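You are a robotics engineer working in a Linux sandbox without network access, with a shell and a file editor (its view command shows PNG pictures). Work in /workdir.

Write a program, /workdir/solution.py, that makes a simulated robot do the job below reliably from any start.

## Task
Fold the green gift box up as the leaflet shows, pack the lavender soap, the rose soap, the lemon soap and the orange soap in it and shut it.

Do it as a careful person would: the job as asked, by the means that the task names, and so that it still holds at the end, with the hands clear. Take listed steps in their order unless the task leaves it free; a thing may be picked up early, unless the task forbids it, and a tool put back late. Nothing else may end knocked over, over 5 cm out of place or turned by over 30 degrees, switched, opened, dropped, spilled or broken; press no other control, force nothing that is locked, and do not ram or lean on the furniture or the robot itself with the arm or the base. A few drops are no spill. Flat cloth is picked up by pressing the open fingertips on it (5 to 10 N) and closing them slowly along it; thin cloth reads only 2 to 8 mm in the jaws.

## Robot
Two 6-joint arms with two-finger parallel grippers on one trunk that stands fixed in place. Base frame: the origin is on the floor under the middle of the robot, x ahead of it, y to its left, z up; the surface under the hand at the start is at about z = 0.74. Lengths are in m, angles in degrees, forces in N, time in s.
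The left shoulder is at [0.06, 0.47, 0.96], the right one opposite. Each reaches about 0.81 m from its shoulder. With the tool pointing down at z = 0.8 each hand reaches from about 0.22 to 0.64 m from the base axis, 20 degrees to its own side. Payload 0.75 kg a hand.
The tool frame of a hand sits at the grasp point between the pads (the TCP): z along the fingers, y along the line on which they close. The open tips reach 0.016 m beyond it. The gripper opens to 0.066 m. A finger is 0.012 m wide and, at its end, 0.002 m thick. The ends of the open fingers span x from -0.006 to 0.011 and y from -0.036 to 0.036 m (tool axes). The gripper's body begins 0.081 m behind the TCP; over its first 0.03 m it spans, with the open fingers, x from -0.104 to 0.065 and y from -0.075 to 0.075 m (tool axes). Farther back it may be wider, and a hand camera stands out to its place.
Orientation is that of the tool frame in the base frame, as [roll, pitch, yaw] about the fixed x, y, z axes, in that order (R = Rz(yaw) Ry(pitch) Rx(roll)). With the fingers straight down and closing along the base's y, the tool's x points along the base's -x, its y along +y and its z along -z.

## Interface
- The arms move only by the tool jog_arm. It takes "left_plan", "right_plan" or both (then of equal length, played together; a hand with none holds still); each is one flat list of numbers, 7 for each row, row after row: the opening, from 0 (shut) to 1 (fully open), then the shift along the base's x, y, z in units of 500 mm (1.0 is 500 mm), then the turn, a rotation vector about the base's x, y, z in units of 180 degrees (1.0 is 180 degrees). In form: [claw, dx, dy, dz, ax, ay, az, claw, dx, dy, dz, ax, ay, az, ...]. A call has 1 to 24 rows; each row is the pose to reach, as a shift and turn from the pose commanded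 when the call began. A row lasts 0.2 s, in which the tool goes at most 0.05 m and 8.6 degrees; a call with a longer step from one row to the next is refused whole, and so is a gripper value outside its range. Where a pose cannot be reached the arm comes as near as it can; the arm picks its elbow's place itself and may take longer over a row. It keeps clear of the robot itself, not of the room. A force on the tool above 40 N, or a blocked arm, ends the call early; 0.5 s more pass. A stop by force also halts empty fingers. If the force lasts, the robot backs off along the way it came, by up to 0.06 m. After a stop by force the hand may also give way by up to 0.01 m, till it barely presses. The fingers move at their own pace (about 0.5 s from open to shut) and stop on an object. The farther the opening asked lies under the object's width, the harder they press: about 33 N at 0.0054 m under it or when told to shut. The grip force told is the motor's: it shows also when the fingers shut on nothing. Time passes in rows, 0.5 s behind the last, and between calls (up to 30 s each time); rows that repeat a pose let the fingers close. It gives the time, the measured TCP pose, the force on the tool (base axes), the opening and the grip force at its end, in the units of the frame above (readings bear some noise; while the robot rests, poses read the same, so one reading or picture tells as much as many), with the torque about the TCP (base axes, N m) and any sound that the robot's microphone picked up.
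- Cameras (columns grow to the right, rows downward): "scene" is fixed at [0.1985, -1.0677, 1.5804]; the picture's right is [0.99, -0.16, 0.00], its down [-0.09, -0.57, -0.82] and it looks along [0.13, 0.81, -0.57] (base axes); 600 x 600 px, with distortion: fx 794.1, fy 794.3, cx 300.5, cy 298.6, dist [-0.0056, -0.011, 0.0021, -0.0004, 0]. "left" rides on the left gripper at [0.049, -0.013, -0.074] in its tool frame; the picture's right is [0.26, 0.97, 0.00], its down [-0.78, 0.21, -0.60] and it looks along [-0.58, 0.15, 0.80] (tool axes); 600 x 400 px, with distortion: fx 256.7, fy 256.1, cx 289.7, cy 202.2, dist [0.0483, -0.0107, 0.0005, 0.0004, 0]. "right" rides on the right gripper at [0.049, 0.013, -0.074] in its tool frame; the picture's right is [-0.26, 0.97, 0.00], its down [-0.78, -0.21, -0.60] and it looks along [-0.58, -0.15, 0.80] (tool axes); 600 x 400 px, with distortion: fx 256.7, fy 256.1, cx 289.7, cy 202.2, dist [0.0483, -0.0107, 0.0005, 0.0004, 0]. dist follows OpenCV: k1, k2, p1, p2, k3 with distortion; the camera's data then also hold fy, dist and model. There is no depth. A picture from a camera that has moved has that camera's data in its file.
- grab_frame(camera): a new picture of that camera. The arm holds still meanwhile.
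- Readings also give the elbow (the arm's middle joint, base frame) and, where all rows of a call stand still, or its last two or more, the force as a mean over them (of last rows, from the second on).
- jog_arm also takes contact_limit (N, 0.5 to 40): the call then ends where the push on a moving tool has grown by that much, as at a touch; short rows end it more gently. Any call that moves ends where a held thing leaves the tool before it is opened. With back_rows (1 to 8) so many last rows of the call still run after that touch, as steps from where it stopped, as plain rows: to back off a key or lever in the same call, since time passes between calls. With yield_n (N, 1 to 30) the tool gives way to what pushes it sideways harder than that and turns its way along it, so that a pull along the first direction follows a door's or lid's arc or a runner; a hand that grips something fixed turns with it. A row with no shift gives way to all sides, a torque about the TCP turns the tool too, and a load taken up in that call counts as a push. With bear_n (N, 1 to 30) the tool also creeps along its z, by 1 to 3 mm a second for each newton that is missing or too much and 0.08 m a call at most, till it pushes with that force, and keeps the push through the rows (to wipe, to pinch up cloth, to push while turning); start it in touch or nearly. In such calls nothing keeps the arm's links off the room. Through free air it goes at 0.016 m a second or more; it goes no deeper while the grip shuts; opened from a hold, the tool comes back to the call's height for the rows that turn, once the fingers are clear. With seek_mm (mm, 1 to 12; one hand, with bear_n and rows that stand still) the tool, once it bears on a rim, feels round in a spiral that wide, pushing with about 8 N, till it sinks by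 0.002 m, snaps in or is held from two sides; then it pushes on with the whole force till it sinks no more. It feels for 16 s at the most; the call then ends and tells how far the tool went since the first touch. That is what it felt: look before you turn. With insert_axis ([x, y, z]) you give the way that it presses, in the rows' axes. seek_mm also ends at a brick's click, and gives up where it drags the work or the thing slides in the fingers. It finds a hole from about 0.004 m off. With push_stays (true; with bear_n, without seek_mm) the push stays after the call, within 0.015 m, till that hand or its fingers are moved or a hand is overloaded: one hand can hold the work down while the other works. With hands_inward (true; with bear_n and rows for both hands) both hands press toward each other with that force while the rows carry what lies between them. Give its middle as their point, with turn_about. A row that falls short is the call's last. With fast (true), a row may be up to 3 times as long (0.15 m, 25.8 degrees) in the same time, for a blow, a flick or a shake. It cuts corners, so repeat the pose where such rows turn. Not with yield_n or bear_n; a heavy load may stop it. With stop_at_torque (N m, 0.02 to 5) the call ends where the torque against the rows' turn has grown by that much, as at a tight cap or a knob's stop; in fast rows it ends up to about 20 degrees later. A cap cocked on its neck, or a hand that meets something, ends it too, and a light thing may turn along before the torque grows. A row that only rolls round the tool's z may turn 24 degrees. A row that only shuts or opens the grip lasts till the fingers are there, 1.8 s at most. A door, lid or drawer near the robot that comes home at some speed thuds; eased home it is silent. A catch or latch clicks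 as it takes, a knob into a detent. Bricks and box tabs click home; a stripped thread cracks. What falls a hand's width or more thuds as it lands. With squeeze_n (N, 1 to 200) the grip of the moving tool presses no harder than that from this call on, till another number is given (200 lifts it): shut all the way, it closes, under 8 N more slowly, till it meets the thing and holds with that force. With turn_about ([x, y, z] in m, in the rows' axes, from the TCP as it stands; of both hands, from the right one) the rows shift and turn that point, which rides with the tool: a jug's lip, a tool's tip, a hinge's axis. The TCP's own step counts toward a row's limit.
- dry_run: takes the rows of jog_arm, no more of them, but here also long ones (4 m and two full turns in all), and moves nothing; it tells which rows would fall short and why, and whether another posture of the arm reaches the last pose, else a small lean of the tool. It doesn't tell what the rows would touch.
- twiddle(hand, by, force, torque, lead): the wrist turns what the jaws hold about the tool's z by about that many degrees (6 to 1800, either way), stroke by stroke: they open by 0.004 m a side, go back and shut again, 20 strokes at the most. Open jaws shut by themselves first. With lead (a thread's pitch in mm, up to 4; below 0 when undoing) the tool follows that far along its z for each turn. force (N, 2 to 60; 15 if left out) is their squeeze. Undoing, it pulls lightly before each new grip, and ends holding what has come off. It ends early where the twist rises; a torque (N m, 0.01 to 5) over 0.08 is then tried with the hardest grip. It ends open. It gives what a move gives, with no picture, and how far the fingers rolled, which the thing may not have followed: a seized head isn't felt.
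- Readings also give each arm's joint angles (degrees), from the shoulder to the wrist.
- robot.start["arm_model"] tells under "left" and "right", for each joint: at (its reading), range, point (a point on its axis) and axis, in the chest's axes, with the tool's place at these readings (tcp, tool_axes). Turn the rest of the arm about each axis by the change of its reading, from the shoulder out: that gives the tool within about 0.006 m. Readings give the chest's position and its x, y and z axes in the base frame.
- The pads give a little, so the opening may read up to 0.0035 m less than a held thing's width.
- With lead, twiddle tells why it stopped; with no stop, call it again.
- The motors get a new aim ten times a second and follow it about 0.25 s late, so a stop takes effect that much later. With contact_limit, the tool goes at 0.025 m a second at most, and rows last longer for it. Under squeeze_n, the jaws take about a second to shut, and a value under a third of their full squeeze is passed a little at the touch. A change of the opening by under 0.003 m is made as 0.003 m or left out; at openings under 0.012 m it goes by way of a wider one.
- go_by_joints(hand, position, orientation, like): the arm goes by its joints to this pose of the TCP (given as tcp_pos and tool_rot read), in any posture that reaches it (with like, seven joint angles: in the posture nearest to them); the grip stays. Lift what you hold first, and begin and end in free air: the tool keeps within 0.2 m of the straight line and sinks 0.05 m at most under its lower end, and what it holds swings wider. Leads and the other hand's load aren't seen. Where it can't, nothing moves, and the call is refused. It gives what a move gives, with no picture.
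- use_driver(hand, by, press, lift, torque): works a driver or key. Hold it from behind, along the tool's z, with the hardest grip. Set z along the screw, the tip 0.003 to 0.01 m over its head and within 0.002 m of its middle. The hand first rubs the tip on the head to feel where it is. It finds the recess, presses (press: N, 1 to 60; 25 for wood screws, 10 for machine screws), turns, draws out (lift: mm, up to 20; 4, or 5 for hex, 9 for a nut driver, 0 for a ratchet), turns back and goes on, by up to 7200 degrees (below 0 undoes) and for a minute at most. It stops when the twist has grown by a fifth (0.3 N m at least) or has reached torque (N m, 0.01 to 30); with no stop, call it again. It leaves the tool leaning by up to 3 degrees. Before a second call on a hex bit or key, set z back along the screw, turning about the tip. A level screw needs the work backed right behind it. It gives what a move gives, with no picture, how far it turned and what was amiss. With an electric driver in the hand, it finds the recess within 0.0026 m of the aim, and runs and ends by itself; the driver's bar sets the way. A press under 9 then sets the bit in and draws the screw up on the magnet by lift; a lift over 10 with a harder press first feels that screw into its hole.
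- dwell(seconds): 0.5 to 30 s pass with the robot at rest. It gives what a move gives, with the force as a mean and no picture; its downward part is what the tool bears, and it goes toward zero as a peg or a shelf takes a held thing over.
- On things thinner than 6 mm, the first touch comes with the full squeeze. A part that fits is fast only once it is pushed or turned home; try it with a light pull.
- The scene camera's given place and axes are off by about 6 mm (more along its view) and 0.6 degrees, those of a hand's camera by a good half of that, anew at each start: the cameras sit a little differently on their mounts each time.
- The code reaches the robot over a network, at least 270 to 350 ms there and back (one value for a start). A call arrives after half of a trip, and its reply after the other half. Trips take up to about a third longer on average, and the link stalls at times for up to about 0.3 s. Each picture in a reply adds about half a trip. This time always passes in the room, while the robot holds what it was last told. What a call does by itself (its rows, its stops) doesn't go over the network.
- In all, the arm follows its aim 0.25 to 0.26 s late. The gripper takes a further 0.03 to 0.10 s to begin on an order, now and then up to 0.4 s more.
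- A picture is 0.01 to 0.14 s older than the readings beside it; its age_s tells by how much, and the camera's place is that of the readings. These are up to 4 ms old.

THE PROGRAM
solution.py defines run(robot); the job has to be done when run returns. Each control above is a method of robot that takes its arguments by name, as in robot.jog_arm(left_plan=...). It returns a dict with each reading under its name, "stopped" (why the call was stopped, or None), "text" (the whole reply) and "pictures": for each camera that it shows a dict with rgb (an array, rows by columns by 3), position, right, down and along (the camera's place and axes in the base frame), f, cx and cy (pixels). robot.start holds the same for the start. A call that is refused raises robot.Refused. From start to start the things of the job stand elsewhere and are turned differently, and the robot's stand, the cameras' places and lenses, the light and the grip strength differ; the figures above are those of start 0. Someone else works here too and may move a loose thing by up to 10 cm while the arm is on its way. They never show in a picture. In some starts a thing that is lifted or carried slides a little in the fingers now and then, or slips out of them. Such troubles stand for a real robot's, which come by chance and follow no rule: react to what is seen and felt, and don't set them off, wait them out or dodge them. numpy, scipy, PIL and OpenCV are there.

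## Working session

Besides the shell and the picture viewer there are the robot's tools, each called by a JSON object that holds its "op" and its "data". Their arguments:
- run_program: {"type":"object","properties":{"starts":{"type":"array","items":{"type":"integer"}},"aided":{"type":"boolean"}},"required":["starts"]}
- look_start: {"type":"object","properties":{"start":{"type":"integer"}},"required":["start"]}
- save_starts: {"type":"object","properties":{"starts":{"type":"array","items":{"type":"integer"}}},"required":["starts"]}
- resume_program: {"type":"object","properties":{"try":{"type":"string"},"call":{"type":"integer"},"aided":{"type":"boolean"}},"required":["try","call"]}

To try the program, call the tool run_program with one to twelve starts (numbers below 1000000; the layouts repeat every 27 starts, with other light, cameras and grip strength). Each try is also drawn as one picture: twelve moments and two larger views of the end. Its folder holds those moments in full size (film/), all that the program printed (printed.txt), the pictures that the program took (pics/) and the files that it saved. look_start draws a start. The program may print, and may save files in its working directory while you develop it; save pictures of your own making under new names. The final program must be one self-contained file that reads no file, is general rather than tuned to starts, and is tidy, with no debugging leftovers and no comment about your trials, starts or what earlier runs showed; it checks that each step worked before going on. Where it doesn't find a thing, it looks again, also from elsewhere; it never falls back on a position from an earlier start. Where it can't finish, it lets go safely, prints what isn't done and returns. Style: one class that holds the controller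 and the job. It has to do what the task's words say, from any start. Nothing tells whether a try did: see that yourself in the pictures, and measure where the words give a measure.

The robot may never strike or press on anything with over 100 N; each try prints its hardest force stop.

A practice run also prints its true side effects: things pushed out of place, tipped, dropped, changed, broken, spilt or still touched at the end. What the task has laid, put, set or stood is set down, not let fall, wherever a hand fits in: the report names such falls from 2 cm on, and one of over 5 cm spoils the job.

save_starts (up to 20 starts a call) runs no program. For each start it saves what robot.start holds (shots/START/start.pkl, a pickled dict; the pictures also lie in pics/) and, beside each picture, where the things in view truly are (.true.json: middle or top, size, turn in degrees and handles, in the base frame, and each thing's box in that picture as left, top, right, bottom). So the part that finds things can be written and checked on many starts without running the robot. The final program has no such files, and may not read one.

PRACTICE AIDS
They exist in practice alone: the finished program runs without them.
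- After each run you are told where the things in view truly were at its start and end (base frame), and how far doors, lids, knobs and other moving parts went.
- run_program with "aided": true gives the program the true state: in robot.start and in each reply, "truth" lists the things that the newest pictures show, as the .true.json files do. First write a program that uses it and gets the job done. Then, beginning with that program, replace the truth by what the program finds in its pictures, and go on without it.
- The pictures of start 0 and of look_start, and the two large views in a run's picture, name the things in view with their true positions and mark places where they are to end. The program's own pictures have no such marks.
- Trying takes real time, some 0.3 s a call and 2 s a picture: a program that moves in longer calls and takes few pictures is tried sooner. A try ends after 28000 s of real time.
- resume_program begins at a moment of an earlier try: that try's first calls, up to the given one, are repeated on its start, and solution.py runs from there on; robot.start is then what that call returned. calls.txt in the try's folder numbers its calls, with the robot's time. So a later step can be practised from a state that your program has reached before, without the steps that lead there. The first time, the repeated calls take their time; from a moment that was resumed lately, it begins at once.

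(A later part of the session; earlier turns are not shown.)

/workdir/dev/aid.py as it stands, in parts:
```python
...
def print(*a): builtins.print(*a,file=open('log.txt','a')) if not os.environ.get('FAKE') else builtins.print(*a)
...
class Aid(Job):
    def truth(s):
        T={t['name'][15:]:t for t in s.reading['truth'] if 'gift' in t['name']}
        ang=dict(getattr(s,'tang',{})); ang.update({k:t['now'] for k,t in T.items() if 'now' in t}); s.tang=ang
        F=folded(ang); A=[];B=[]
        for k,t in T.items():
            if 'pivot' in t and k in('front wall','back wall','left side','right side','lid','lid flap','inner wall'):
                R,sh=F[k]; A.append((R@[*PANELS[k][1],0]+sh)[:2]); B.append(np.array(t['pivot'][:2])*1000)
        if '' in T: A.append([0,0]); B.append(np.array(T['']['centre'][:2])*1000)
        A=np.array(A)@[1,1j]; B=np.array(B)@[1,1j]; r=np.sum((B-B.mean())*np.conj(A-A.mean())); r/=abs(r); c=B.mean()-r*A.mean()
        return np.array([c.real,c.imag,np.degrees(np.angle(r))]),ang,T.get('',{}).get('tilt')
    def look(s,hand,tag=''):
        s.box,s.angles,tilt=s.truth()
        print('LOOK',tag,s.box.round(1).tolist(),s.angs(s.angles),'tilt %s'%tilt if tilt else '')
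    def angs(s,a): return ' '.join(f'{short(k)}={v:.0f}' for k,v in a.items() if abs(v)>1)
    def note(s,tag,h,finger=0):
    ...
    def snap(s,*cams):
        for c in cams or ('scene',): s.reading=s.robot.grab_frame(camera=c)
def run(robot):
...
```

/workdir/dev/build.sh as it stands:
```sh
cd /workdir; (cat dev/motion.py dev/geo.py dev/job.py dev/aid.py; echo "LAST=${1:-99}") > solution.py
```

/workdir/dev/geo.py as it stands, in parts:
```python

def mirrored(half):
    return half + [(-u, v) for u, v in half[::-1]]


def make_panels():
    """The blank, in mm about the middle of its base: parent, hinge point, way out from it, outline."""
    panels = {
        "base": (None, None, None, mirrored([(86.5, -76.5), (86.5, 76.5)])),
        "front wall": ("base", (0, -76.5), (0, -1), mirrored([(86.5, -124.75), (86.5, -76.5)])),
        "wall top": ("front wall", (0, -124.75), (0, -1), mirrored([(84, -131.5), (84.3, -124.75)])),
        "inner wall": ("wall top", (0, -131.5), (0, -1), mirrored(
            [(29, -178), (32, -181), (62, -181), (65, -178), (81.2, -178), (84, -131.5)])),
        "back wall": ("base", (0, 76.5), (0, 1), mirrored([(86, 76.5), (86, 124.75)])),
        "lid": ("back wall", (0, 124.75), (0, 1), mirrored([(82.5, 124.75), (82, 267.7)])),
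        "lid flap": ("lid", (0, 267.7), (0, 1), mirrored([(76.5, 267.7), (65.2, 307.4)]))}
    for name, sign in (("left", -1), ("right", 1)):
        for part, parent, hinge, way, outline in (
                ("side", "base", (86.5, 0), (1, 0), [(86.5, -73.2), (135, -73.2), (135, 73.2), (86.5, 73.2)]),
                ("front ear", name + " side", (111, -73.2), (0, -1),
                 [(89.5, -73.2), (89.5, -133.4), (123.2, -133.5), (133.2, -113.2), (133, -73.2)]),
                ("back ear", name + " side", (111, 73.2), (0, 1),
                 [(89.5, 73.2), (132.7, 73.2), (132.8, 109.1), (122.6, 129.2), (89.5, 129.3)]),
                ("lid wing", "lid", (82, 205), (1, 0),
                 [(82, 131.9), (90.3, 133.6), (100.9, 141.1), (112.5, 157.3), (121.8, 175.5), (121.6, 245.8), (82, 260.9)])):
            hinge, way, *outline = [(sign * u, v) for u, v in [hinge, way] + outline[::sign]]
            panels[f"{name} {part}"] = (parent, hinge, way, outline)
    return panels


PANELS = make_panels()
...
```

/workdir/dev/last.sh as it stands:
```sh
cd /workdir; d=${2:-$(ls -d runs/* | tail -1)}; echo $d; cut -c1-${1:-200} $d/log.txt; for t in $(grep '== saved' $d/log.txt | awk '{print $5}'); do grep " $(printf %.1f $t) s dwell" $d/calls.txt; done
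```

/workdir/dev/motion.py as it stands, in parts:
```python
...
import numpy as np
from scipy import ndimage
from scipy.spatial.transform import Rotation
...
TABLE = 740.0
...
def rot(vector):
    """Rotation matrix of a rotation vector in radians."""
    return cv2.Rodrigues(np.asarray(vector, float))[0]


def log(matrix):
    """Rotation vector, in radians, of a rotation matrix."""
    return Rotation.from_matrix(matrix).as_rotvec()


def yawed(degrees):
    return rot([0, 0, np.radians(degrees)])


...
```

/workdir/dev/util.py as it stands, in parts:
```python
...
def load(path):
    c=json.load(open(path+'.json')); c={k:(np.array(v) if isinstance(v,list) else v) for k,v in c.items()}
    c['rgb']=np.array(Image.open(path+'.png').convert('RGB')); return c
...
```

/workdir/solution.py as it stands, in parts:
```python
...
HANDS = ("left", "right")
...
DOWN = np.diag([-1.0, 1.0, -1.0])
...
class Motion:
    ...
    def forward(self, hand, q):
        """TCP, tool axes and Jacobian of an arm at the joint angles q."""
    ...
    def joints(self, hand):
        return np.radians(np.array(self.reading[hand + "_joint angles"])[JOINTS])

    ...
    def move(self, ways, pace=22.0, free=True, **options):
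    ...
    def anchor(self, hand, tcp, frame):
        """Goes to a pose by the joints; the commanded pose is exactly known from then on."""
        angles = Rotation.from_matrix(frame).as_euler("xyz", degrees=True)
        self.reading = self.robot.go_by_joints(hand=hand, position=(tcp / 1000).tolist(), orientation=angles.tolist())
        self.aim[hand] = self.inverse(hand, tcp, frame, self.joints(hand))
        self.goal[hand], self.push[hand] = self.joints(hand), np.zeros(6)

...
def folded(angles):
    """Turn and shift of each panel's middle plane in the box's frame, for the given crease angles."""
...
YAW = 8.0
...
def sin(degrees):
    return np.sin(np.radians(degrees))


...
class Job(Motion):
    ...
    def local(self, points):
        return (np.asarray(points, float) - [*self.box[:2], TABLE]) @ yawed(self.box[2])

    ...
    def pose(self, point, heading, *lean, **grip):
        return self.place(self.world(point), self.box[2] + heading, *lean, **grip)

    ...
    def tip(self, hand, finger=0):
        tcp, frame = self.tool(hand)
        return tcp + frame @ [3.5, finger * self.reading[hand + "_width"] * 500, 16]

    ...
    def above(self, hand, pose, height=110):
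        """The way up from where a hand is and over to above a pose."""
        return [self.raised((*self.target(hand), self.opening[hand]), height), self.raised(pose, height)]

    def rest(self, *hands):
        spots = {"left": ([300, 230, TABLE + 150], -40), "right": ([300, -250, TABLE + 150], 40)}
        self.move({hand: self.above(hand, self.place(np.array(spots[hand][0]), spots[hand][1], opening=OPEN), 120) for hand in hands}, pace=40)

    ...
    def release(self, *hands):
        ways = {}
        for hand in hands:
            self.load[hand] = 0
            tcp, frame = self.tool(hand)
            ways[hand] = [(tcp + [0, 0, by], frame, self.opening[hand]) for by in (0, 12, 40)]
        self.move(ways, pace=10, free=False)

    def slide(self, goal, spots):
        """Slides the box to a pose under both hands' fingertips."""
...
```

{"op": "run_program", "data": {"starts": [0], "aided": true}}

```text
start 0: the program ran to its end; ended at 196 s after 72 calls; force stops 0; side effects: wr gift is still touched; picture: runs/024_start0/film.png
truly, at the start (base frame, m): green gift box middle [0.378, 0.081, 0.741], turned 4.0 degrees; lavender soap middle [0.414, -0.27, 0.749], turned 112.0 degrees; green gift box inside top [0.378, 0.083, 0.743], turned 4.0 degrees; rose soap middle [0.31, -0.249, 0.749], turned 76.0 degrees; lemon soap middle [0.398, -0.146, 0.749], turned 37.0 degrees; orange soap middle [0.524, -0.268, 0.749], turned -22.0 degrees; green gift box front wall middle [0.385, -0.019, 0.741], turned to -0.0 degrees (shut 90.0, open 0.0); green gift box left side middle [0.268, 0.074, 0.741], turned to 0.0 degrees (shut 90.0, open 0.0); green gift box wall top middle [0.387, -0.046, 0.741], turned to -0.0 degrees (shut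 90.0, open 0.0); green gift box left front ear middle [0.275, -0.029, 0.741], turned to -0.0 degrees (shut 90.0, open 0.0); green gift box inner wall middle [0.389, -0.073, 0.741], turned to 0.0 degrees (shut 90.0, open 0.0); green gift box back wall middle [0.371, 0.182, 0.741], turned to -0.0 degrees (shut 90.0, open 0.0); green gift box right side middle [0.488, 0.089, 0.741], turned to 0.0 degrees (shut 90.0, open 0.0); green gift box right front ear middle [0.495, -0.013, 0.741], turned to -0.0 degrees (shut 90.0, open 0.0); green gift box left back ear middle [0.261, 0.174, 0.741], turned to 0.0 degrees (shut 90.0, open 0.0); green gift box right back ear middle [0.481, 0.189, 0.741], turned to 0.0 degrees (shut 90.0, open 0.0)
truly, at the end (base frame, m): green gift box middle [0.412, 0.008, 0.741], turned 12.0 degrees; lavender soap middle [0.414, -0.27, 0.749], turned 112.0 degrees; green gift box inside top [0.411, 0.009, 0.743], turned 12.0 degrees; rose soap middle [0.31, -0.249, 0.749], turned 76.0 degrees; lemon soap middle [0.423, -0.198, 0.749], turned 5.0 degrees; orange soap middle [0.524, -0.268, 0.749], turned -22.0 degrees; green gift box back wall middle [0.391, 0.106, 0.742], turned to 0.0 degrees (shut 90.0, open 0.0); green gift box left back ear middle [0.283, 0.084, 0.742], turned to 0.1 degrees (shut 90.0, open 0.0); green gift box right back ear middle [0.499, 0.128, 0.745], turned to 0.0 degrees (shut 90.0, open 0.0); green gift box left side middle [0.303, -0.014, 0.742], turned to 0.4 degrees (shut 90.0, open 0.0); green gift box right side middle [0.52, 0.03, 0.745], turned to 7.9 degrees (shut 90.0, open 0.0); green gift box lid middle [0.372, 0.2, 0.742], turned to -0.0 degrees (shut 90.0, open 0.0); green gift box front wall middle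 [0.432, -0.091, 0.742], turned to 0.1 degrees (shut 90.0, open 0.0); green gift box left lid wing middle [0.273, 0.183, 0.742], turned to 0.1 degrees (shut 90.0, open 0.0); green gift box right lid wing middle [0.47, 0.223, 0.742], turned to 0.1 degrees (shut 90.0, open 0.0); green gift box wall top middle [0.437, -0.118, 0.742], turned to -0.0 degrees (shut 90.0, open 0.0)
truly, parts that move: green gift box front wall turns from 90 (shut) to 0 (open) degrees: -0 at the start, -0 to 0.1 on the way, 0.1 at the end; green gift box left side turns from 90 (shut) to 0 (open) degrees: 0 at the start, 0 to 11.9 on the way, 0.4 at the end; green gift box wall top turns from 90 (shut) to 0 (open) degrees: -0 at the start, -0 to -0 on the way, -0 at the end; green gift box left front ear turns from 90 (shut) to 0 (open) degrees: -0 at the start, -0 to -0 on the way, 0 at the end; green gift box inner wall turns from 90 (shut) to 0 (open) degrees: 0 at the start, 0 to 0 on the way, 0 at the end; green gift box back wall turns from 90 (shut) to 0 (open) degrees: -0 at the start, -0 to -0 on the way, 0 at the end; green gift box right side turns from 90 (shut) to 0 (open) degrees: 0 at the start, 0 to 23 on the way, 7.9 at the end; green gift box right front ear turns from 90 (shut) to 0 (open) degrees: -0 at the start, -0 to -0 on the way, -0 at the end
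```

```bash
sh /workdir/dev/last.sh 150
```

```text
runs/024_start0
== begin
LOOK start [378.0, 81.3, 4.0]  
LOOK slid [362.7, 30.9, 5.9]  
== saved 1 t 18.4
== far
LOOK pinned [363.9, 33.0, 5.9]  
   preload tip [137.   0.  11.] lag [16.  3. 11.] dbox [-13.   3.  -0.]  
   10 tip [137.  -1.  13.] lag [8. 1. 6.] dbox [-22.   4.  -1.]  
   20 tip [137.  -1.  13.] lag [5. 2. 0.] dbox [-26.   4.  -1.] rs=2 
   30 tip [137.  -1.  17.] lag [ 4.  3. -2.] dbox [-29.   5.  -1.] rs=6 
   40 tip [130.  -4.  23.] lag [-0. -1. -1.] dbox [-29.   4.  -1.] rs=1 
LOOK set [335.0, 34.7, 5.1]  
   (53.5, -2) tip [150.   0.  13.] lag [10.  0. 13.] dbox [0. 0. 0.]  
   (35.5, -2) tip [137.   0.  12.] lag [14.  1. 12.] dbox [-1.  0.  0.]  
   (26.5, 3) tip [137.   0.  12.] lag [11.  2.  7.] dbox [-13.   2.   0.] rs=2 
   (18.5, 9) tip [136.   1.  17.] lag [9. 2. 6.] dbox [-22.   2.  -0.] rs=8 
   (10.5, 14) tip [135.   1.  22.] lag [10.  3.  6.] dbox [-27.   2.   0.] rs=15 
   (3, 20.37) tip [133.   1.  29.] lag [11.  3.  7.] dbox [-33.   2.   0.] rs=23 
   (-6, 22.310000000000002) tip [136.   0.  23.] lag [ 7.  2. -1.] dbox [-48.   2.   0.] rs=16 
   arc tip [134.   1.  25.] lag [ 6.  4. -5.] dbox [-57.   2.   0.] rs=20 
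   arc tip [135.   0.  24.] lag [ 8.  3. -0.] dbox [-61.   2.   0.] rs=18 
   arc tip [134.   0.  17.] lag [ 6.  2. -1.] dbox [-67.   2.  -0.] rs=13 
   arc tip [133.  -1.  12.] lag [8. 0. 1.] dbox [-68.   2.  -0.] rs=10 
   arc tip [133.  -1.  12.] lag [8. 0. 9.] dbox [-68.   2.  -0.]  
   arc tip [133.  -2.  12.] lag [ 8. -0. 17.] dbox [-68.   2.  -0.]  
LOOK folded [268.1, 31.0, 4.7] rs=8 
== saved 2 t 99.8
== near
LOOK pinned [402.2, 8.2, 10.9] rs=8 
   preload tip [-134.    1.   -4.] lag [-14.   4.  -4.] dbox [13.  2. -0.] rs=8 
   10 tip [-134.    2.    2.] lag [-12.   3.  -5.] dbox [15.  2.  0.] ls=5 
   20 tip [-134.    2.    7.] lag [-12.   3.  -6.] dbox [15.  2.  0.] ls=12 
   30 tip [-121.    2.   22.] lag [-1.  3.  3.] dbox [16.  2.  0.] ls=0 
   40 tip [-119.    0.   26.] lag [-1.  1.  2.] dbox [16.  2.  0.]  
LOOK set [417.0, 13.0, 11.3] rs=8 
   (53.5, -2) tip [-140.   -0.   -1.] lag [ 0. -0. -0.] dbox [0. 0. 0.]  
   (35.5, -2) tip [-134.    1.   -2.] lag [-12.   1.  -2.] dbox [ 0. -0. -0.]  
   (26.5, 3) tip [-135.    0.   -1.] lag [-14.   3.  -6.] dbox [ 7.  2. -0.] ls=2 
   (18.5, 9) tip [-134.    1.    2.] lag [-16.   3.  -9.] dbox [13.  3. -0.] ls=5 
   (10.5, 14) tip [-117.   -1.   16.] lag [-4.  2.  0.] dbox [16.  3. -0.] ls=0 
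   (3, 20.37) tip [-107.   -1.   23.] lag [-2.  2.  1.] dbox [16.  3. -0.]  
   (-6, 22.310000000000002) tip [-96.  -1.  26.] lag [-0.  2.  2.] dbox [16.  3. -0.]  
   arc tip [-87.  -2.  31.] lag [1. 1. 2.] dbox [16.  3. -0.]  
   arc tip [-82.  -2.  22.] lag [-1.  1. -2.] dbox [16.  3. -0.]  
   arc tip [-77.  -2.  17.] lag [-1.  1. -1.] dbox [16.  3. -0.]  
   arc tip [-75.  -2.   9.] lag [-2.  1. -1.] dbox [15.  3. -0.]  
   arc tip [-73.  -3.   2.] lag [-1.  1. -1.] dbox [15.  3. -0.]  
   arc tip [-72.  -1.   0.] lag [1. 2. 5.] dbox [15.  3. -0.]  
LOOK folded [431.0, 18.7, 11.1] rs=8 
== saved 3 t 188.0
== ears
LOOK ear [411.7, 7.8, 11.6] rs=8 
: f()
         ~^^
  File "solution.py", line 376, in ears
    self.fold_ears("front")
    ~~~~~~~~~~~~~~^^^^^^^^^
  File "solution.py", line 350, in fold_ears
    self.move({hand: self.above(hand, push(-45, 45, 30)) + [push(-45, 45, 30)]}, pace=30, free=hand)
    ~~~~~~~~~^^^^^^^^^^^^^^^^^^^^^^^^^^^^^^^^^^^^^^^^^^^^^^^^^^^^^^^^^^^^^^^^^^^^^^^^^^^^^^^^^^^^^^^
  File "solution.py", line 108, in move
    plans = {hand: self.trace(hand, way, pace) for hand, way in ways.items()}
                   ~~~~~~~~~~^^^^^^^^^^^^^^^^^
  File "solution.py", line 102, in trace
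    raise RuntimeError(f"the {hand} hand does not reach {to.round()}")
RuntimeError: the right hand does not reach [555. -76. 850.]

10 18.4 s dwell
39 99.8 s dwell
69 188.0 s dwell
```

```bash
cd /workdir; python3 - <<'E'
s=open('dev/aid.py').read()
s=s.replace("""        s.box,s.angles,tilt=s.truth()
        print('LOOK'""","""        for h in HANDS: s.keep(h,tag)
        s.box,s.angles,tilt=s.truth()
        print('LOOK'""")
s=s.replace("    def angs(s,a)","""    def keep(s,cam,tag):
        s.reading=r=s.robot.grab_frame(camera=cam); s.kept=getattr(s,'kept',0)+1
        pickle.dump(dict(cam=cam,tag=tag,pic=r['pictures'][cam],read={k:v for k,v in r.items() if k not in('pictures','text')},truth=s.truth(),load=dict(s.load)),open('v%03d.pkl'%s.kept,'wb'))
    def angs(s,a)""")
open('dev/aid.py','w').write(s)
E
cat > dev/cal.py <<'E'
def stages(s):
    def cal():
        for hand in HANDS:
            s.anchor(hand, s.forward(hand, s.joints(hand))[0] + [0, 20 * (hand == "left"), 20], DOWN)
        s.rest(*HANDS); s.look(None,'rest')
        s.slide(np.array([355, 30, YAW]), {"left": (0, 170, 3), "right": (0, -150, 3)})
        s.rest(*HANDS); s.look(None,'slid')
        L={'left':[((150,0,0),-90,6,22,66,1),((-15,0,3),42,0,-21,0,0),((0,45,3),0,28,0,0,0),((100,100,3),0,20,0,0,0),((-60,100,3),0,20,0,0,0),((0,200,3),-40,0,10,0,0),((0,322,0),0,14,0,66,1),((0,60,3),-60,0,30,0,0)],
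           'right':[((-15,0,3),-12,-19,21,0,0),((-90,0,3),90,6,20,66,1),((0,-45,3),0,-28,0,0,0),((100,-100,3),0,-20,0,0,0),((-60,-100,3),0,-20,0,0,0),((0,-200,0),0,-14,0,66,-1),((0,-40,3),0,0,0,0,0),((0,60,3),60,0,30,0,0)]}
        for h in HANDS:
            for p,hd,sd,bk,w,f in L[h]:
                P=lambda z:s.pose((p[0],p[1],p[2]+z),hd,sd,bk,opening=w,finger=f)
                s.move({h:s.above(h,P(90),130)+[P(90)]},pace=30); s.keep(h,'high')
                s.move({h:[P(25)]},pace=15); s.keep(h,'low'); z=25; o=[]
                for k in range(6):
                    z=min(z-7,6); s.move({h:[P(z)]},pace=6,free=False); m=s.local(s.tip(h,f))[2]-p[2]-4.5*abs(sin(bk)); o.append((z,round(float(m),1)))
                    if m-z>11: break
                s.keep(h,'press'); print(h,p,hd,sd,bk,o,np.degrees(s.joints(h)))
                s.release(h); s.box=s.truth()[0]
            s.rest(h)
    return [cal]
Aid.stages=stages
E
sh dev/build.sh; cat dev/cal.py >> solution.py
```

```text
(no output)
```

{"op": "run_program", "data": {"starts": [0,7], "aided": true}}

```text
start 0: the program ran to its end; ended at 29 s after 19 calls; force stops 0; side effects: none; picture: runs/025_start0/film.png
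truly, at the start (base frame, m): green gift box middle [0.378, 0.081, 0.741], turned 4.0 degrees; lavender soap middle [0.414, -0.27, 0.749], turned 112.0 degrees; green gift box inside top [0.378, 0.083, 0.743], turned 4.0 degrees; rose soap middle [0.31, -0.249, 0.749], turned 76.0 degrees; lemon soap middle [0.398, -0.146, 0.749], turned 37.0 degrees; orange soap middle [0.524, -0.268, 0.749], turned -22.0 degrees; green gift box front wall middle [0.385, -0.019, 0.741], turned to -0.0 degrees (shut 90.0, open 0.0); green gift box left side middle [0.268, 0.074, 0.741], turned to 0.0 degrees (shut 90.0, open 0.0); green gift box wall top middle [0.387, -0.046, 0.741], turned to -0.0 degrees (shut 90.0, open 0.0); green gift box left front ear middle [0.275, -0.029, 0.741], turned to -0.0 degrees (shut 90.0, open 0.0); green gift box inner wall middle [0.389, -0.073, 0.741], turned to 0.0 degrees (shut 90.0, open 0.0); green gift box back wall middle [0.371, 0.182, 0.741], turned to -0.0 degrees (shut 90.0, open 0.0); green gift box right side middle [0.488, 0.089, 0.741], turned to 0.0 degrees (shut 90.0, open 0.0); green gift box right front ear middle [0.495, -0.013, 0.741], turned to -0.0 degrees (shut 90.0, open 0.0); green gift box left back ear middle [0.261, 0.174, 0.741], turned to 0.0 degrees (shut 90.0, open 0.0); green gift box right back ear middle [0.481, 0.189, 0.741], turned to 0.0 degrees (shut 90.0, open 0.0)
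truly, at the end (base frame, m): green gift box middle [0.363, 0.031, 0.742], turned 6.0 degrees; lavender soap middle [0.414, -0.27, 0.749], turned 112.0 degrees; rose soap middle [0.31, -0.249, 0.749], turned 76.0 degrees; lemon soap middle [0.392, -0.172, 0.749], turned 21.0 degrees; orange soap middle [0.524, -0.268, 0.749], turned -22.0 degrees; green gift box right side middle [0.473, 0.043, 0.742], turned to 0.0 degrees (shut 90.0, open 0.0); green gift box right back ear middle [0.463, 0.142, 0.742], turned to 0.0 degrees (shut 90.0, open 0.0); green gift box right front ear middle [0.484, -0.059, 0.742], turned to 0.0 degrees (shut 90.0, open 0.0); green gift box back wall middle [0.353, 0.131, 0.742], turned to -0.0 degrees (shut 90.0, open 0.0); green gift box front wall middle [0.374, -0.069, 0.742], turned to -0.0 degrees (shut 90.0, open 0.0); green gift box wall top middle [0.377, -0.096, 0.742], turned to -0.0 degrees (shut 90.0, open 0.0); green gift box right lid wing middle [0.442, 0.24, 0.742], turned to 0.1 degrees (shut 90.0, open 0.0); green gift box inner wall middle [0.38, -0.123, 0.741], turned to 0.0 degrees (shut 90.0, open 0.0); green gift box lid middle [0.342, 0.226, 0.741], turned to 0.0 degrees (shut 90.0, open 0.0); green gift box left side middle [0.253, 0.019, 0.742], turned to 0.0 degrees (shut 90.0, open 0.0); green gift box left front ear middle [0.264, -0.083, 0.742], turned to 0.0 degrees (shut 90.0, open 0.0)
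truly, parts that move: green gift box front wall turns from 90 (shut) to 0 (open) degrees: -0 at the start, -0 to -0 on the way, -0 at the end; green gift box left side turns from 90 (shut) to 0 (open) degrees: 0 at the start, 0 to 0 on the way, 0 at the end; green gift box wall top turns from 90 (shut) to 0 (open) degrees: -0 at the start, -0 to -0 on the way, -0 at the end; green gift box left front ear turns from 90 (shut) to 0 (open) degrees: -0 at the start, -0 to -0 on the way, 0 at the end; green gift box inner wall turns from 90 (shut) to 0 (open) degrees: 0 at the start, 0 to 0 on the way, 0 at the end; green gift box back wall turns from 90 (shut) to 0 (open) degrees: -0 at the start, -0 to -0 on the way, -0 at the end; green gift box right side turns from 90 (shut) to 0 (open) degrees: 0 at the start, 0 to 0 on the way, 0 at the end; green gift box right front ear turns from 90 (shut) to 0 (open) degrees: -0 at the start, -0 to -0 on the way, 0 at the end

start 7: the program ran to its end; ended at 30 s after 21 calls; force stops 0; side effects: none; picture: runs/025_start7/film.png
truly, at the start (base frame, m): green gift box middle [0.328, 0.01, 0.741], turned -23.0 degrees; lavender soap middle [0.302, -0.336, 0.749], turned -40.0 degrees; green gift box inside top [0.329, 0.012, 0.743], turned -23.0 degrees; rose soap middle [0.541, -0.19, 0.749], turned -144.0 degrees; lemon soap middle [0.372, -0.245, 0.749], turned -47.0 degrees; orange soap middle [0.435, -0.343, 0.749], turned -50.0 degrees; green gift box left side middle [0.227, 0.054, 0.741], turned to 0.0 degrees (shut 90.0, open 0.0); green gift box front wall middle [0.288, -0.082, 0.741], turned to -0.0 degrees (shut 90.0, open 0.0); green gift box wall top middle [0.278, -0.108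, 0.741], turned to -0.0 degrees (shut 90.0, open 0.0); green gift box back wall middle [0.368, 0.103, 0.741], turned to -0.0 degrees (shut 90.0, open 0.0); green gift box inner wall middle [0.267, -0.132, 0.741], turned to 0.0 degrees (shut 90.0, open 0.0); green gift box right side middle [0.43, -0.034, 0.741], turned to 0.0 degrees (shut 90.0, open 0.0); green gift box left back ear middle [0.267, 0.146, 0.741], turned to 0.0 degrees (shut 90.0, open 0.0); green gift box right front ear middle [0.389, -0.128, 0.741], turned to -0.0 degrees (shut 90.0, open 0.0); green gift box right back ear middle [0.47, 0.058, 0.741], turned to 0.0 degrees (shut 90.0, open 0.0); green gift box lid middle [0.406, 0.19, 0.741], turned to 0.0 degrees (shut 90.0, open 0.0)
truly, at the end (base frame, m): green gift box middle [0.36, 0.031, 0.742], turned -4.0 degrees; lavender soap middle [0.302, -0.336, 0.749], turned -40.0 degrees; green gift box inside top [0.36, 0.032, 0.743], turned -4.0 degrees; rose soap middle [0.541, -0.19, 0.749], turned -144.0 degrees; lemon soap middle [0.372, -0.245, 0.749], turned -47.0 degrees; orange soap middle [0.435, -0.343, 0.749], turned -50.0 degrees; green gift box right side middle [0.47, 0.023, 0.742], turned to 0.0 degrees (shut 90.0, open 0.0); green gift box right front ear middle [0.464, -0.079, 0.742], turned to 0.0 degrees (shut 90.0, open 0.0); green gift box front wall middle [0.353, -0.07, 0.742], turned to 0.0 degrees (shut 90.0, open 0.0); green gift box back wall middle [0.366, 0.131, 0.741], turned to -0.0 degrees (shut 90.0, open 0.0); green gift box wall top middle [0.352, -0.097, 0.742], turned to -0.1 degrees (shut 90.0, open 0.0); green gift box inner wall middle [0.35, -0.124, 0.741], turned to 0.1 degrees (shut 90.0, open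 0.0); green gift box right lid wing middle [0.473, 0.223, 0.742], turned to 0.0 degrees (shut 90.0, open 0.0); leaflet middle [0.66, 0.133, 0.873], turned -86.0 degrees; green gift box lid middle [0.373, 0.226, 0.741], turned to 0.0 degrees (shut 90.0, open 0.0); green gift box left side middle [0.25, 0.038, 0.742], turned to 0.0 degrees (shut 90.0, open 0.0)
truly, parts that move: green gift box left side turns from 90 (shut) to 0 (open) degrees: 0 at the start, 0 to 0 on the way, 0 at the end; green gift box front wall turns from 90 (shut) to 0 (open) degrees: -0 at the start, -0 to -0 on the way, 0 at the end; green gift box wall top turns from 90 (shut) to 0 (open) degrees: -0 at the start, -0.1 to -0 on the way, -0.1 at the end; green gift box back wall turns from 90 (shut) to 0 (open) degrees: -0 at the start, -0 to -0 on the way, -0 at the end; green gift box inner wall turns from 90 (shut) to 0 (open) degrees: 0 at the start, 0 to 0.1 on the way, 0.1 at the end; green gift box right side turns from 90 (shut) to 0 (open) degrees: 0 at the start, 0 to 0 on the way, 0 at the end; green gift box left back ear turns from 90 (shut) to 0 (open) degrees: 0 at the start, 0 to 0 on the way, 0 at the end; green gift box right front ear turns from 90 (shut) to 0 (open) degrees: -0 at the start, -0 to -0 on the way, 0 at the end
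```

```bash
cd /workdir; for d in runs/025*; do sh dev/last.sh 170 $d; done
```

```text
runs/025_start0
== cal
LOOK rest [378.0, 81.3, 4.0]  
LOOK slid [363.1, 30.9, 6.0]  
Traceback (most recent call last):
  File "solution.py", line 422, in run
    try: f()
         ~^^
  File "solution.py", line 446, in cal
    s.keep(h,'press'); print(h,p,hd,sd,bk,o,np.degrees(s.joints(h)))
                                                       ~~~~~~~~^^^
  File "solution.py", line 83, in joints
    return np.radians(np.array(self.reading[hand + "_joint angles"])[JOINTS])
                               ~~~~~~~~~~~~^^^^^^^^^^^^^^^^^^^^^^^^
KeyError: 'left_joint angles'

runs/025_start7
== cal
LOOK rest [328.3, 10.2, -23.3]  
LOOK slid [360.1, 30.6, -3.6]  
Traceback (most recent call last):
  File "solution.py", line 422, in run
    try: f()
         ~^^
  File "solution.py", line 446, in cal
    s.keep(h,'press'); print(h,p,hd,sd,bk,o,np.degrees(s.joints(h)))
                                                       ~~~~~~~~^^^
  File "solution.py", line 83, in joints
    return np.radians(np.array(self.reading[hand + "_joint angles"])[JOINTS])
                               ~~~~~~~~~~~~^^^^^^^^^^^^^^^^^^^^^^^^
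KeyError: 'left_joint angles'
```

```bash
cd /workdir; python3 - <<'E'
s=open('dev/aid.py').read()
s=s.replace("s.reading=r=s.robot.grab_frame(camera=cam);","r=s.robot.grab_frame(camera=cam);").replace("for k,v in r.items() if k not in('pictures','text')","for k,v in s.reading.items() if k not in('pictures','text')")
s=s.replace("for c in cams or ('scene',): s.reading=s.robot.grab_frame(camera=c)","for c in cams or ('scene',): s.robot.grab_frame(camera=c)")
s=s.replace("        F=folded(ang); A=[];B=[]","        F=folded(ang); A=[];B=[]\n        if len(T)<4: return s.box,ang,None")
open('dev/aid.py','w').write(s)
E
sh dev/build.sh; cat dev/cal.py >> solution.py
```

```text
(no output)
```

{"op": "run_program", "data": {"starts": [0], "aided": true}}

```text
start 0: the program ran to its end; ended at 276 s after 176 calls; force stops 2, the hardest at 48 N; side effects: none; picture: runs/026_start0/film.png
truly, at the start (base frame, m): green gift box middle [0.378, 0.081, 0.741], turned 4.0 degrees; lavender soap middle [0.414, -0.27, 0.749], turned 112.0 degrees; green gift box inside top [0.378, 0.083, 0.743], turned 4.0 degrees; rose soap middle [0.31, -0.249, 0.749], turned 76.0 degrees; lemon soap middle [0.398, -0.146, 0.749], turned 37.0 degrees; orange soap middle [0.524, -0.268, 0.749], turned -22.0 degrees; green gift box front wall middle [0.385, -0.019, 0.741], turned to -0.0 degrees (shut 90.0, open 0.0); green gift box left side middle [0.268, 0.074, 0.741], turned to 0.0 degrees (shut 90.0, open 0.0); green gift box wall top middle [0.387, -0.046, 0.741], turned to -0.0 degrees (shut 90.0, open 0.0); green gift box left front ear middle [0.275, -0.029, 0.741], turned to -0.0 degrees (shut 90.0, open 0.0); green gift box inner wall middle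 [0.389, -0.073, 0.741], turned to 0.0 degrees (shut 90.0, open 0.0); green gift box back wall middle [0.371, 0.182, 0.741], turned to -0.0 degrees (shut 90.0, open 0.0); green gift box right side middle [0.488, 0.089, 0.741], turned to 0.0 degrees (shut 90.0, open 0.0); green gift box right front ear middle [0.495, -0.013, 0.741], turned to -0.0 degrees (shut 90.0, open 0.0); green gift box left back ear middle [0.261, 0.174, 0.741], turned to 0.0 degrees (shut 90.0, open 0.0); green gift box right back ear middle [0.481, 0.189, 0.741], turned to 0.0 degrees (shut 90.0, open 0.0)
truly, at the end (base frame, m): green gift box middle [0.426, 0.045, 0.742], turned 7.0 degrees; lavender soap middle [0.414, -0.27, 0.749], turned 112.0 degrees; rose soap middle [0.31, -0.249, 0.749], turned 76.0 degrees; lemon soap middle [0.4, -0.204, 0.749], turned 10.0 degrees; orange soap middle [0.524, -0.268, 0.749], turned -22.0 degrees; green gift box left lid wing middle [0.301, 0.23, 0.742], turned to 0.1 degrees (shut 90.0, open 0.0); green gift box lid middle [0.401, 0.24, 0.741], turned to -0.0 degrees (shut 90.0, open 0.0); green gift box lid flap middle [0.389, 0.33, 0.742], turned to 0.0 degrees (shut 90.0, open 0.0); green gift box back wall middle [0.413, 0.145, 0.742], turned to -0.0 degrees (shut 90.0, open 0.0); green gift box left front ear middle [0.329, -0.071, 0.742], turned to 0.0 degrees (shut 90.0, open 0.0); green gift box right lid wing middle [0.5, 0.256, 0.742], turned to 0.1 degrees (shut 90.0, open 0.0); green gift box left side middle [0.316, 0.031, 0.742], turned to 0.0 degrees (shut 90.0, open 0.0); green gift box inner wall middle [0.446, -0.109, 0.742], turned to 0.0 degrees (shut 90.0, open 0.0); green gift box wall top middle [0.442, -0.082, 0.742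], turned to 0.1 degrees (shut 90.0, open 0.0); green gift box right back ear middle [0.523, 0.159, 0.742], turned to 0.0 degrees (shut 90.0, open 0.0); green gift box front wall middle [0.439, -0.055, 0.742], turned to 0.0 degrees (shut 90.0, open 0.0)
truly, parts that move: green gift box front wall turns from 90 (shut) to 0 (open) degrees: -0 at the start, -0 to 0.1 on the way, 0 at the end; green gift box left side turns from 90 (shut) to 0 (open) degrees: 0 at the start, 0 to 0 on the way, 0 at the end; green gift box wall top turns from 90 (shut) to 0 (open) degrees: -0 at the start, -0 to 0.1 on the way, 0.1 at the end; green gift box left front ear turns from 90 (shut) to 0 (open) degrees: -0 at the start, -0 to -0 on the way, 0 at the end; green gift box inner wall turns from 90 (shut) to 0 (open) degrees: 0 at the start, 0 to 0 on the way, 0 at the end; green gift box back wall turns from 90 (shut) to 0 (open) degrees: -0 at the start, -0 to -0 on the way, -0 at the end; green gift box right side turns from 90 (shut) to 0 (open) degrees: 0 at the start, 0 to 0 on the way, 0 at the end; green gift box right front ear turns from 90 (shut) to 0 (open) degrees: -0 at the start, -0 to -0 on the way, 0 at the end
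```

```bash
cd /workdir; sh dev/last.sh 170
```

```text
runs/026_start0
== cal
LOOK rest [378.0, 81.3, 4.0]  
LOOK slid [363.1, 31.1, 6.0]  
left (150, 0, 0) -90 6 22 [(6, 11.0), (-1, 10.5)] [ 38.  57.  57.  25.  58. -56.]
left (-15, 0, 3) 42 0 -21 [(6, 9.5), (-1, 9.3), (-8, 9.1)] [47. 49. 74. 27. 58. 80.]
left (0, 45, 3) 0 28 0 [(6, 8.2), (-1, 8.1), (-8, 8.4)] [ 44.  38. 102.  49.  25.  10.]
left (100, 100, 3) 0 20 0 [(6, 9.1), (-1, 8.1), (-8, 8.5)] [33. 44. 86. 26. 41. 22.]
left (-60, 100, 3) 0 20 0 [(6, 7.5), (-1, 7.7), (-8, 7.7)] [ 49.  31. 112.  34.  24.  26.]
left (0, 200, 3) -40 0 10 [(6, 7.2), (-1, 6.9), (-8, 7.3)] [ 41.  28. 115.  -2.  28.  11.]
STOP stopped in row 2 (left hand): the force on the tool passed its limit at 48 N (the readings are from after the stop); the commanded pose is now the measured one []
left (0, 322, 0) 0 14 0 [(6, 6.2), (-1, 6.0), (-8, 6.1)] [ 22.  22. 127.  29.  29.   6.]
left (0, 60, 3) -60 0 30 [(6, 8.7), (-1, 9.0), (-8, 9.2)] [ 50.  37. 103.  12.  10. -14.]
right (-15, 0, 3) -12 -19 21 [(6, 3.9), (-1, -1.3), (-8, -4.7), (-15, -5.6), (-22, -5.8)] [ 57.  44.  89. -27.  24.  97.]
right (-90, 0, 3) 90 6 20 [(6, 4.9), (-1, -3.8), (-8, -4.8), (-15, -5.4), (-22, -5.0)] [ 54.  43.  86.  22.  32. -53.]
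right (0, -45, 3) 0 -28 0 [(6, 2.5), (-1, -1.8), (-8, -4.7), (-15, -5.5), (-22, -5.3)] [41. 48. 80. 43. 40. 11.]
right (100, -100, 3) 0 -20 0 [(6, 1.3), (-1, -5.2), (-8, -5.2), (-15, -5.8), (-22, -5.8)] [33. 62. 47. 26. 61. 22.]
right (-60, -100, 3) 0 -20 0 [(6, 4.3), (-1, -1.7), (-8, -4.7), (-15, -4.8), (-22, -4.2)] [43. 39. 95. 35. 36. 16.]
STOP stopped in row 2 (right hand): the force on the tool passed its limit at 40 N (the readings are from after the stop); the commanded pose is now the measured one []
right (0, -200, 0) 0 -14 0 [(6, 2.6), (-1, -3.2), (-8, -4.0), (-15, -4.0), (-22, -3.9)] [34. 42. 86. 22. 48. 21.]
right (0, -40, 3) 0 0 0 [(6, 7.5), (-1, -0.3), (-8, -5.5), (-15, -6.0), (-22, -6.0)] [50. 67. 34.  4. 78. 46.]
right (0, 60, 3) 60 0 30 [(6, 7.1), (-1, 1.0), (-8, -5.0), (-15, -6.2), (-22, -6.2)] [ 54.  62.  51.  16.  37. -17.]
== saved 1 t 275.6
176 275.6 s dwell
```

```bash
cd /workdir; python3 - <<'E'
s=open('dev/geo.py').read()
s=s.replace('''mirrored(
            [(29, -178), (32, -181), (62, -181), (65, -178), (81.2, -178), (84, -131.5)])),''','''mirrored([(81.2, -178), (84, -131.5)])),''')
s=s.replace('''                ("lid wing",''','''                ("tab", "inner wall", (47, -178), (0, -1), [(29, -178), (32, -181), (62, -181), (65, -178)]),
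                ("lid wing",''')
s+='''

def make_slabs():
    """For each panel: the planes that bound it, and points along its edges with their directions."""
    slabs = {}
    for name, (*_, outline) in PANELS.items():
        corners = np.c_[outline, np.zeros(len(outline))]
        sides = np.roll(corners, -1, 0) - corners
        lengths = np.linalg.norm(sides, axis=1)
        normals = np.cross(sides / lengths[:, None], [0, 0, 1])
        normals *= np.sign(np.sum(normals * (corners - corners.mean(0)), 1))[:, None]
        planes = np.vstack([np.c_[normals, np.sum(normals * corners, 1)], [0, 0, 1, 1.5], [0, 0, -1, 1.5]])
        rim = [(*(corner + side * share + [0, 0, face]), *(side / length))
               for corner, side, length in zip(corners, sides, lengths) for face in (-1.5, 1.5)
               for share in (np.arange(int(length / 3) + 1) + 0.5) / (int(length / 3) + 1)]
        slabs[name] = planes, np.array(rim)
    return slabs


SLABS = make_slabs()
'''
open('dev/geo.py','w').write(s)
E
cat > dev/see.py <<'E'


BOX = slice(0, 3)
OFFSET = {"left": slice(3, 9), "right": slice(9, 15)}
MOUNT = {"left": slice(15, 21), "right": slice(21, 27), "scene": slice(27, 33)}
SPREAD = np.r_[30, 30, 10, [1, 1, 1, 2.5, 2.5, 1.5] * 2, [2.5, 2.5, 2.5, 0.3, 0.3, 0.3] * 2, 5, 5, 8, 0.5, 0.5, 0.5]


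class Sight:
    def digest(self, camera, picture):
        """A picture with what is needed of it: colours against the table's, and the card's outline."""
        image = cv2.GaussianBlur(picture["rgb"].astype(np.float32), (0, 0), 0.8)
        logs = np.log(image + 8)
        light = image.min(2)
        bright = light > np.percentile(light, 85)
        tint = logs - logs[..., 1:2]
        tint -= np.median(tint[bright], 0)
        green = (tint[..., 0] < -0.3) & (tint[..., 2] < -0.1)
        green = ndimage.binary_opening(green, np.ones((3, 3)))
        bare = (np.abs(tint).max(2) < 0.13) & (light > 0.4 * np.median(light[bright]))
        red = image[..., 0]
        slope = np.dstack([cv2.Sobel(red, cv2.CV_32F, 1, 0), cv2.Sobel(red, cv2.CV_32F, 0, 1)]) / 8
        steep = np.linalg.norm(slope, axis=2)
        y, x = np.nonzero(ndimage.binary_dilation(green, iterations=4) & (steep > 4))
        at, normal = np.c_[x, y], slope[y, x] / steep[y, x, None]

        def beside(field, distance):
            return ndimage.map_coordinates(field.astype(np.float32), (at + distance * normal).T[::-1], order=1)

        before, peak, after = beside(steep, -1), steep[y, x], beside(steep, 1)
        keep = (peak > before) & (peak >= after) & (beside(bare, 4) > 0.6) & (beside(green, -4) > 0.6)
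        at = (at + normal * (0.5 * (before - after) / (before - 2 * peak + after - 1e-6))[:, None])[keep]
        step = len(at) // 500 + 1
        view = dict(camera=camera, picture=picture, tint=tint, light=light, green=green, bare=bare)
        view["edges"] = self.rays(view, at[::step])[:, :2] * picture["f"]
        view["normals"] = normal[keep][::step]
        view["place"] = np.array(picture["position"]) * 1000
        view["axes"] = rot(log(np.c_[picture["right"], picture["down"], picture["along"]]))
        view["joints"] = self.joints(camera) if camera in HANDS else None
        return view

    def rays(self, view, pixels):
        picture = view["picture"]
        lens = np.array([[picture["f"], 0, picture["cx"]], [0, picture["fy"], picture["cy"]], [0, 0, 1]])
        if not len(pixels):
            return np.zeros((0, 3))
        flat = cv2.undistortPoints(np.asarray(pixels, float)[:, None], lens, np.array(picture["dist"], float))[:, 0]
        return np.c_[flat, np.ones(len(flat))]

    def camera(self, view, state):
        """Where the camera of a view truly was, and its axes."""
        mount = state[MOUNT[view["camera"]]]
        place, axes = view["place"] + view["axes"] @ mount[:3], view["axes"] @ rot(np.radians(mount[3:]))
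        if view["joints"] is not None:
            tcp, frame, _ = self.forward(view["camera"], view["joints"])
            true_tcp, true_frame, _ = self.forward(view["camera"], view["joints"] + np.radians(state[OFFSET[view["camera"]]]))
            turn = true_frame @ frame.T
            place, axes = true_tcp + turn @ (place - tcp), turn @ axes
        return place, axes

    def seen_from(self, view, state, angles):
        """Each panel's turn and shift in the camera's frame."""
        place, axes = self.camera(view, state)
        turn, shift = axes.T @ yawed(state[2]), axes.T @ ([*state[:2], TABLE] - place)
        return {name: (turn @ frame, turn @ origin + shift) for name, (frame, origin) in folded(angles).items()}

    def covered(self, panels, rays):
        """Which of a camera's rays meet one of the panels."""
        met = np.zeros(len(rays), bool)
        for name, (frame, shift) in panels.items():
            planes = SLABS[name][0]
            normals = planes[:, :3] @ frame.T
            rate = normals @ rays.T
            depth = (planes[:, 3] + normals @ shift)[:, None] / (rate + 1e-12)
            met |= np.where(rate < 0, depth, 0).max(0) < np.where(rate < 0, np.inf, depth).min(0)
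        return met

    def outline(self, view, panels):
        """The panels' outline as the camera would see it: owner, point on it, pixel and outward normal."""
        focus = view["picture"]["f"]
        owners = np.concatenate([[k] * len(SLABS[name][1]) for k, name in enumerate(panels)])
        rim = np.vstack([SLABS[name][1] for name in panels])
        points, ways = self.moved(panels, owners, rim[:, :3]), self.moved(panels, owners, rim[:, :3] + rim[:, 3:])
        keep = points[:, 2] > 0.45 * np.linalg.norm(points, axis=1)
        owners, rim, rays, ways = owners[keep], rim[keep], (points / points[:, 2:])[keep], (ways / ways[:, 2:])[keep]
        normals = np.cross(ways - rays, [0, 0, 1])
        normals /= np.linalg.norm(normals, axis=1)[:, None] + 1e-12
        ahead, behind = (self.covered(panels, rays + normals * sign * 0.25 / focus) for sign in (1, -1))
        normals[ahead] *= -1
        keep = ahead != behind
        return owners[keep], rim[keep, :3], rays[keep, :2] * focus, normals[keep, :2]

    def moved(self, panels, owners, points):
        frames, shifts = (np.array(part)[owners] for part in zip(*panels.values()))
        return np.einsum("nij,nj->ni", frames, points) + shifts

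    def fit(self, views, loose, scales=(25, 12, 6, 3, 1.5, 1, 1)):
        """Fits the box's place, the arms' and cameras' errors and the loose creases to the outlines seen."""
        size = len(self.state)
        prior = np.r_[self.state, [self.angles.get(name, 0) for name in loose]]
        trust = block_diag(np.linalg.inv(self.doubt), np.diag([spread ** -2.0 for spread in loose.values()]).reshape(len(loose), len(loose)))

        def panels(view, values):
            return self.seen_from(view, values, {**self.angles, **dict(zip(loose, values[size:]))})

        values = prior.copy()
        for scale in np.repeat(scales, 2):
            known, pull, agreed = trust.copy(), trust @ (prior - values), 0
            for view in views:
                owners, points, pixels, normals = self.outline(view, panels(view, values))
                if min(len(pixels), len(view["edges"])) < 10:
                    continue
                stretch = 15 + 2 * scale
                apart, nearest = cKDTree(np.c_[pixels, stretch * normals]).query(np.c_[view["edges"], stretch * view["normals"]])

                def miss(trial):
                    seen = self.moved(panels(view, trial), owners[nearest], points[nearest])
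                    return np.sum((view["edges"] - seen[:, :2] / seen[:, 2:] * view["picture"]["f"]) * normals[nearest], 1)

                error, slopes = miss(values), np.zeros((len(apart), len(values)))
                indices = np.arange(len(values))
                for k in np.r_[indices[BOX], indices[MOUNT[view["camera"]]], indices[OFFSET.get(view["camera"], slice(0))], indices[size:]]:
                    slopes[:, k] = (error - miss(values + 0.02 * (indices == k))) / 0.02
                weight = (apart < 10 + 3 * scale) / (1 + (error / scale) ** 2) ** 2 / (12 * min(scale, 3) ** 2)
                known += slopes.T @ (slopes * weight[:, None])
                pull += slopes.T @ (error * weight)
                agreed += np.sum((np.abs(error) < 1.5) & (apart < 13))
            values += np.linalg.solve(known, pull)
        doubt = np.linalg.inv(known)
        return values[:size], doubt[:size, :size], dict(zip(loose, values[size:])), agreed

    def feel(self, hand, point, height):
        """Takes in that a point of a hand, given in its tool frame, is at a known height."""
        tcp, frame, jacobian = self.forward(hand, self.joints(hand) + np.radians(self.state[OFFSET[hand]]))
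        slope = np.zeros(len(self.state))
        slope[OFFSET[hand]] = np.radians(jacobian[2] + np.cross(jacobian[3:].T, frame @ point)[:, 2])
        gain = self.doubt @ slope / (slope @ self.doubt @ slope + 0.5 ** 2)
        miss = height - (tcp + frame @ point)[2]
        self.state = self.state + gain * miss
        self.doubt = self.doubt - np.outer(gain, slope @ self.doubt)
        return miss
E
sed -i 's/^from scipy import ndimage$/from scipy import ndimage\nfrom scipy.linalg import block_diag\nfrom scipy.spatial import cKDTree/' dev/motion.py
cat > dev/t1.py <<'E'
import pickle,types,sys,glob,time
for f in ('motion','geo','see'): exec(open(f'dev/{f}.py').read())
np.set_printoptions(precision=1,suppress=True,linewidth=200)
class S(Motion,Sight): pass
s=S(types.SimpleNamespace(start=pickle.load(open('shots/0/start.pkl','rb'))))
s.state=np.zeros(33); s.doubt=np.diag(SPREAD**2); s.angles={}
Q=float(sys.argv[1]); FEEL=int(sys.argv[2])
for f in sorted(glob.glob('runs/026_start0/v*.pkl')):
    d=pickle.load(open(f,'rb')); s.reading=d['read']; h=d['cam']; t=time.time()
    if d['tag']=='low': continue
    s.state[BOX]=d['truth'][0]; s.doubt[BOX]=0; s.doubt[:,BOX]=0; s.doubt[BOX,BOX]=np.diag([100,100,9.])
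    s.doubt[OFFSET[h],OFFSET[h]]+=np.eye(6)*Q**2
    v=s.digest(h,d['pic']); s.state,s.doubt,_,n=s.fit([v],{}); z=''
    if d['tag']=='press':
        p,R,_=s.forward(h,s.joints(h)+np.radians(s.state[OFFSET[h]])); w=s.reading[h+'_width']*500
        c=min(([x,k*(w+y),16] for x in(-1,8) for k in(1,-1) for y in (0,2)),key=lambda c:(R@c)[2]); L=(p+R@c-[*s.state[:2],0])@yawed(s.state[2])
        top=TABLE+3*(abs(L[0])<135 and -178<L[1]<307); z='z %.1f'%(L[2]-top)
        if FEEL: s.feel(h,c,top)
    if d['tag']!='high' or '-v' in sys.argv: print(f[-7:-4],h[0],d['tag'],n,len(v['edges']),'box',s.state[BOX]-d['truth'][0],'off',s.state[OFFSET[h]],'mnt',s.state[MOUNT[h]],z,'%.1fs'%(time.time()-t))
E
python3 dev/t1.py 0.05 0
```

```text
001 l rest 326 430 box [ 6.5 -4.1 -0. ] off [ 0.2 -0.2  0.1 -0.7 -2.3 -0.3] mnt [ 0.1 -0.6  0.  -0.  -0.   0. ]  0.2s
002 r rest 141 315 box [ 5.8 -1.5 -3.3] off [ 1.  -0.2 -0.  -2.4 -0.3 -1.6] mnt [ 0.2 -0.2 -0.2 -0.   0.  -0.1]  0.2s
003 l slid 308 416 box [ 5.2 -3.6 -0.3] off [ 0.3 -0.2  0.3 -0.9 -2.5 -0.4] mnt [ 0.1 -1.  -0.1 -0.1 -0.   0. ]  0.3s
004 r slid 245 457 box [ 4.3 -2.5 -1.2] off [ 1.4  0.   0.1 -4.3 -1.2 -1.8] mnt [ 0.6 -0.5  0.  -0.   0.  -0.1]  0.2s
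007 l press 232 283 box [ 4.8 -3.  -0.3] off [ 0.5 -0.1  0.3 -1.  -2.5 -0. ] mnt [-0.1 -1.2 -0.9 -0.1 -0.1 -0. ] z 0.4 0.2s
010 l press 0 0 box [0. 0. 0.] off [ 0.7 -0.2  0.4 -0.9 -2.6  0.1] mnt [ 0.8 -1.5 -1.2 -0.1  0.  -0. ] z 0.1 0.1s
013 l press 211 216 box [ 2.9 -0.4 -0.2] off [ 0.8 -0.1  0.4 -0.8 -2.6  0.2] mnt [ 2.7 -1.4 -1.1 -0.1  0.1 -0. ] z -1.5 0.2s
016 l press 267 332 box [ 3.4 -2.4 -0.5] off [ 0.9 -0.3  0.7 -0.9 -2.7  0.1] mnt [ 2.8 -1.1 -1.1 -0.1  0.  -0. ] z -1.1 0.2s
019 l press 431 447 box [ 2.1 -0.7 -0.3] off [ 0.9 -0.2  0.7 -0.8 -2.6  0.3] mnt [ 2.6 -1.3 -0.9 -0.1  0.1 -0. ] z -0.9 0.2s
022 l press 255 278 box [ 0.8 -0.6 -0.4] off [ 0.9 -0.2  0.5 -0.8 -2.5  0.2] mnt [ 2.8 -1.3 -0.8 -0.1  0.1  0. ] z 0.1 0.2s
025 l press 477 480 box [ 1.5 -0.9 -0.4] off [ 0.8 -0.2  0.5 -0.8 -2.5  0.1] mnt [ 2.8 -1.3 -0.8 -0.1  0.1  0. ] z -0.3 0.2s
028 l press 158 285 box [ 3.7 -0.8 -0.6] off [ 0.9 -0.2  0.4 -0.8 -2.4  0. ] mnt [ 3.  -1.4 -0.3 -0.1  0.1  0. ] z 0.7 0.2s
031 r press 258 374 box [ 2.  -3.6 -0.6] off [ 1.7  0.3 -0.1 -4.6 -1.3 -1.9] mnt [ 0.4 -0.7 -0.2 -0.   0.  -0.1] z -2.4 0.2s
034 r press 291 334 box [ 2.3 -2.6 -0. ] off [ 1.9  0.2 -0.2 -4.5 -1.5 -2.2] mnt [-0.8  0.   0.8  0.1 -0.2 -0.2] z -0.3 0.2s
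037 r press 102 271 box [ 2.  -2.1 -0.1] off [ 2.1  0.2 -0.1 -4.8 -1.6 -1.8] mnt [-1.1  0.4  1.  -0.  -0.2 -0.2] z -1.6 0.2s
040 r press 277 416 box [ 1.1 -0.5  0. ] off [ 2.1  0.3 -0.1 -4.8 -1.6 -1.9] mnt [-1.2  0.5  1.1 -0.  -0.2 -0.2] z -1.9 0.2s
043 r press 228 350 box [ 0.6 -0.5  0.7] off [ 2.1  0.3 -0.3 -4.8 -1.5 -1.9] mnt [-1.7  0.3  1.8 -0.  -0.1 -0.2] z -0.9 0.2s
046 r press 254 296 box [ 1.1 -0.4  0.2] off [ 2.2  0.3 -0.3 -4.8 -1.5 -2. ] mnt [-1.7  0.3  1.8 -0.  -0.1 -0.2] z -0.6 0.2s
049 r press 0 0 box [0. 0. 0.] off [ 2.2  0.3 -0.3 -4.8 -1.4 -1.8] mnt [-2.1  0.1  2.  -0.  -0.1 -0.2] z -0.5 0.1s
052 r press 284 421 box [-0.  -1.1  0.2] off [ 2.2  0.3 -0.3 -4.9 -1.5 -1.9] mnt [-2.   0.   2.  -0.  -0.1 -0.2] z 0.4 0.2s
```

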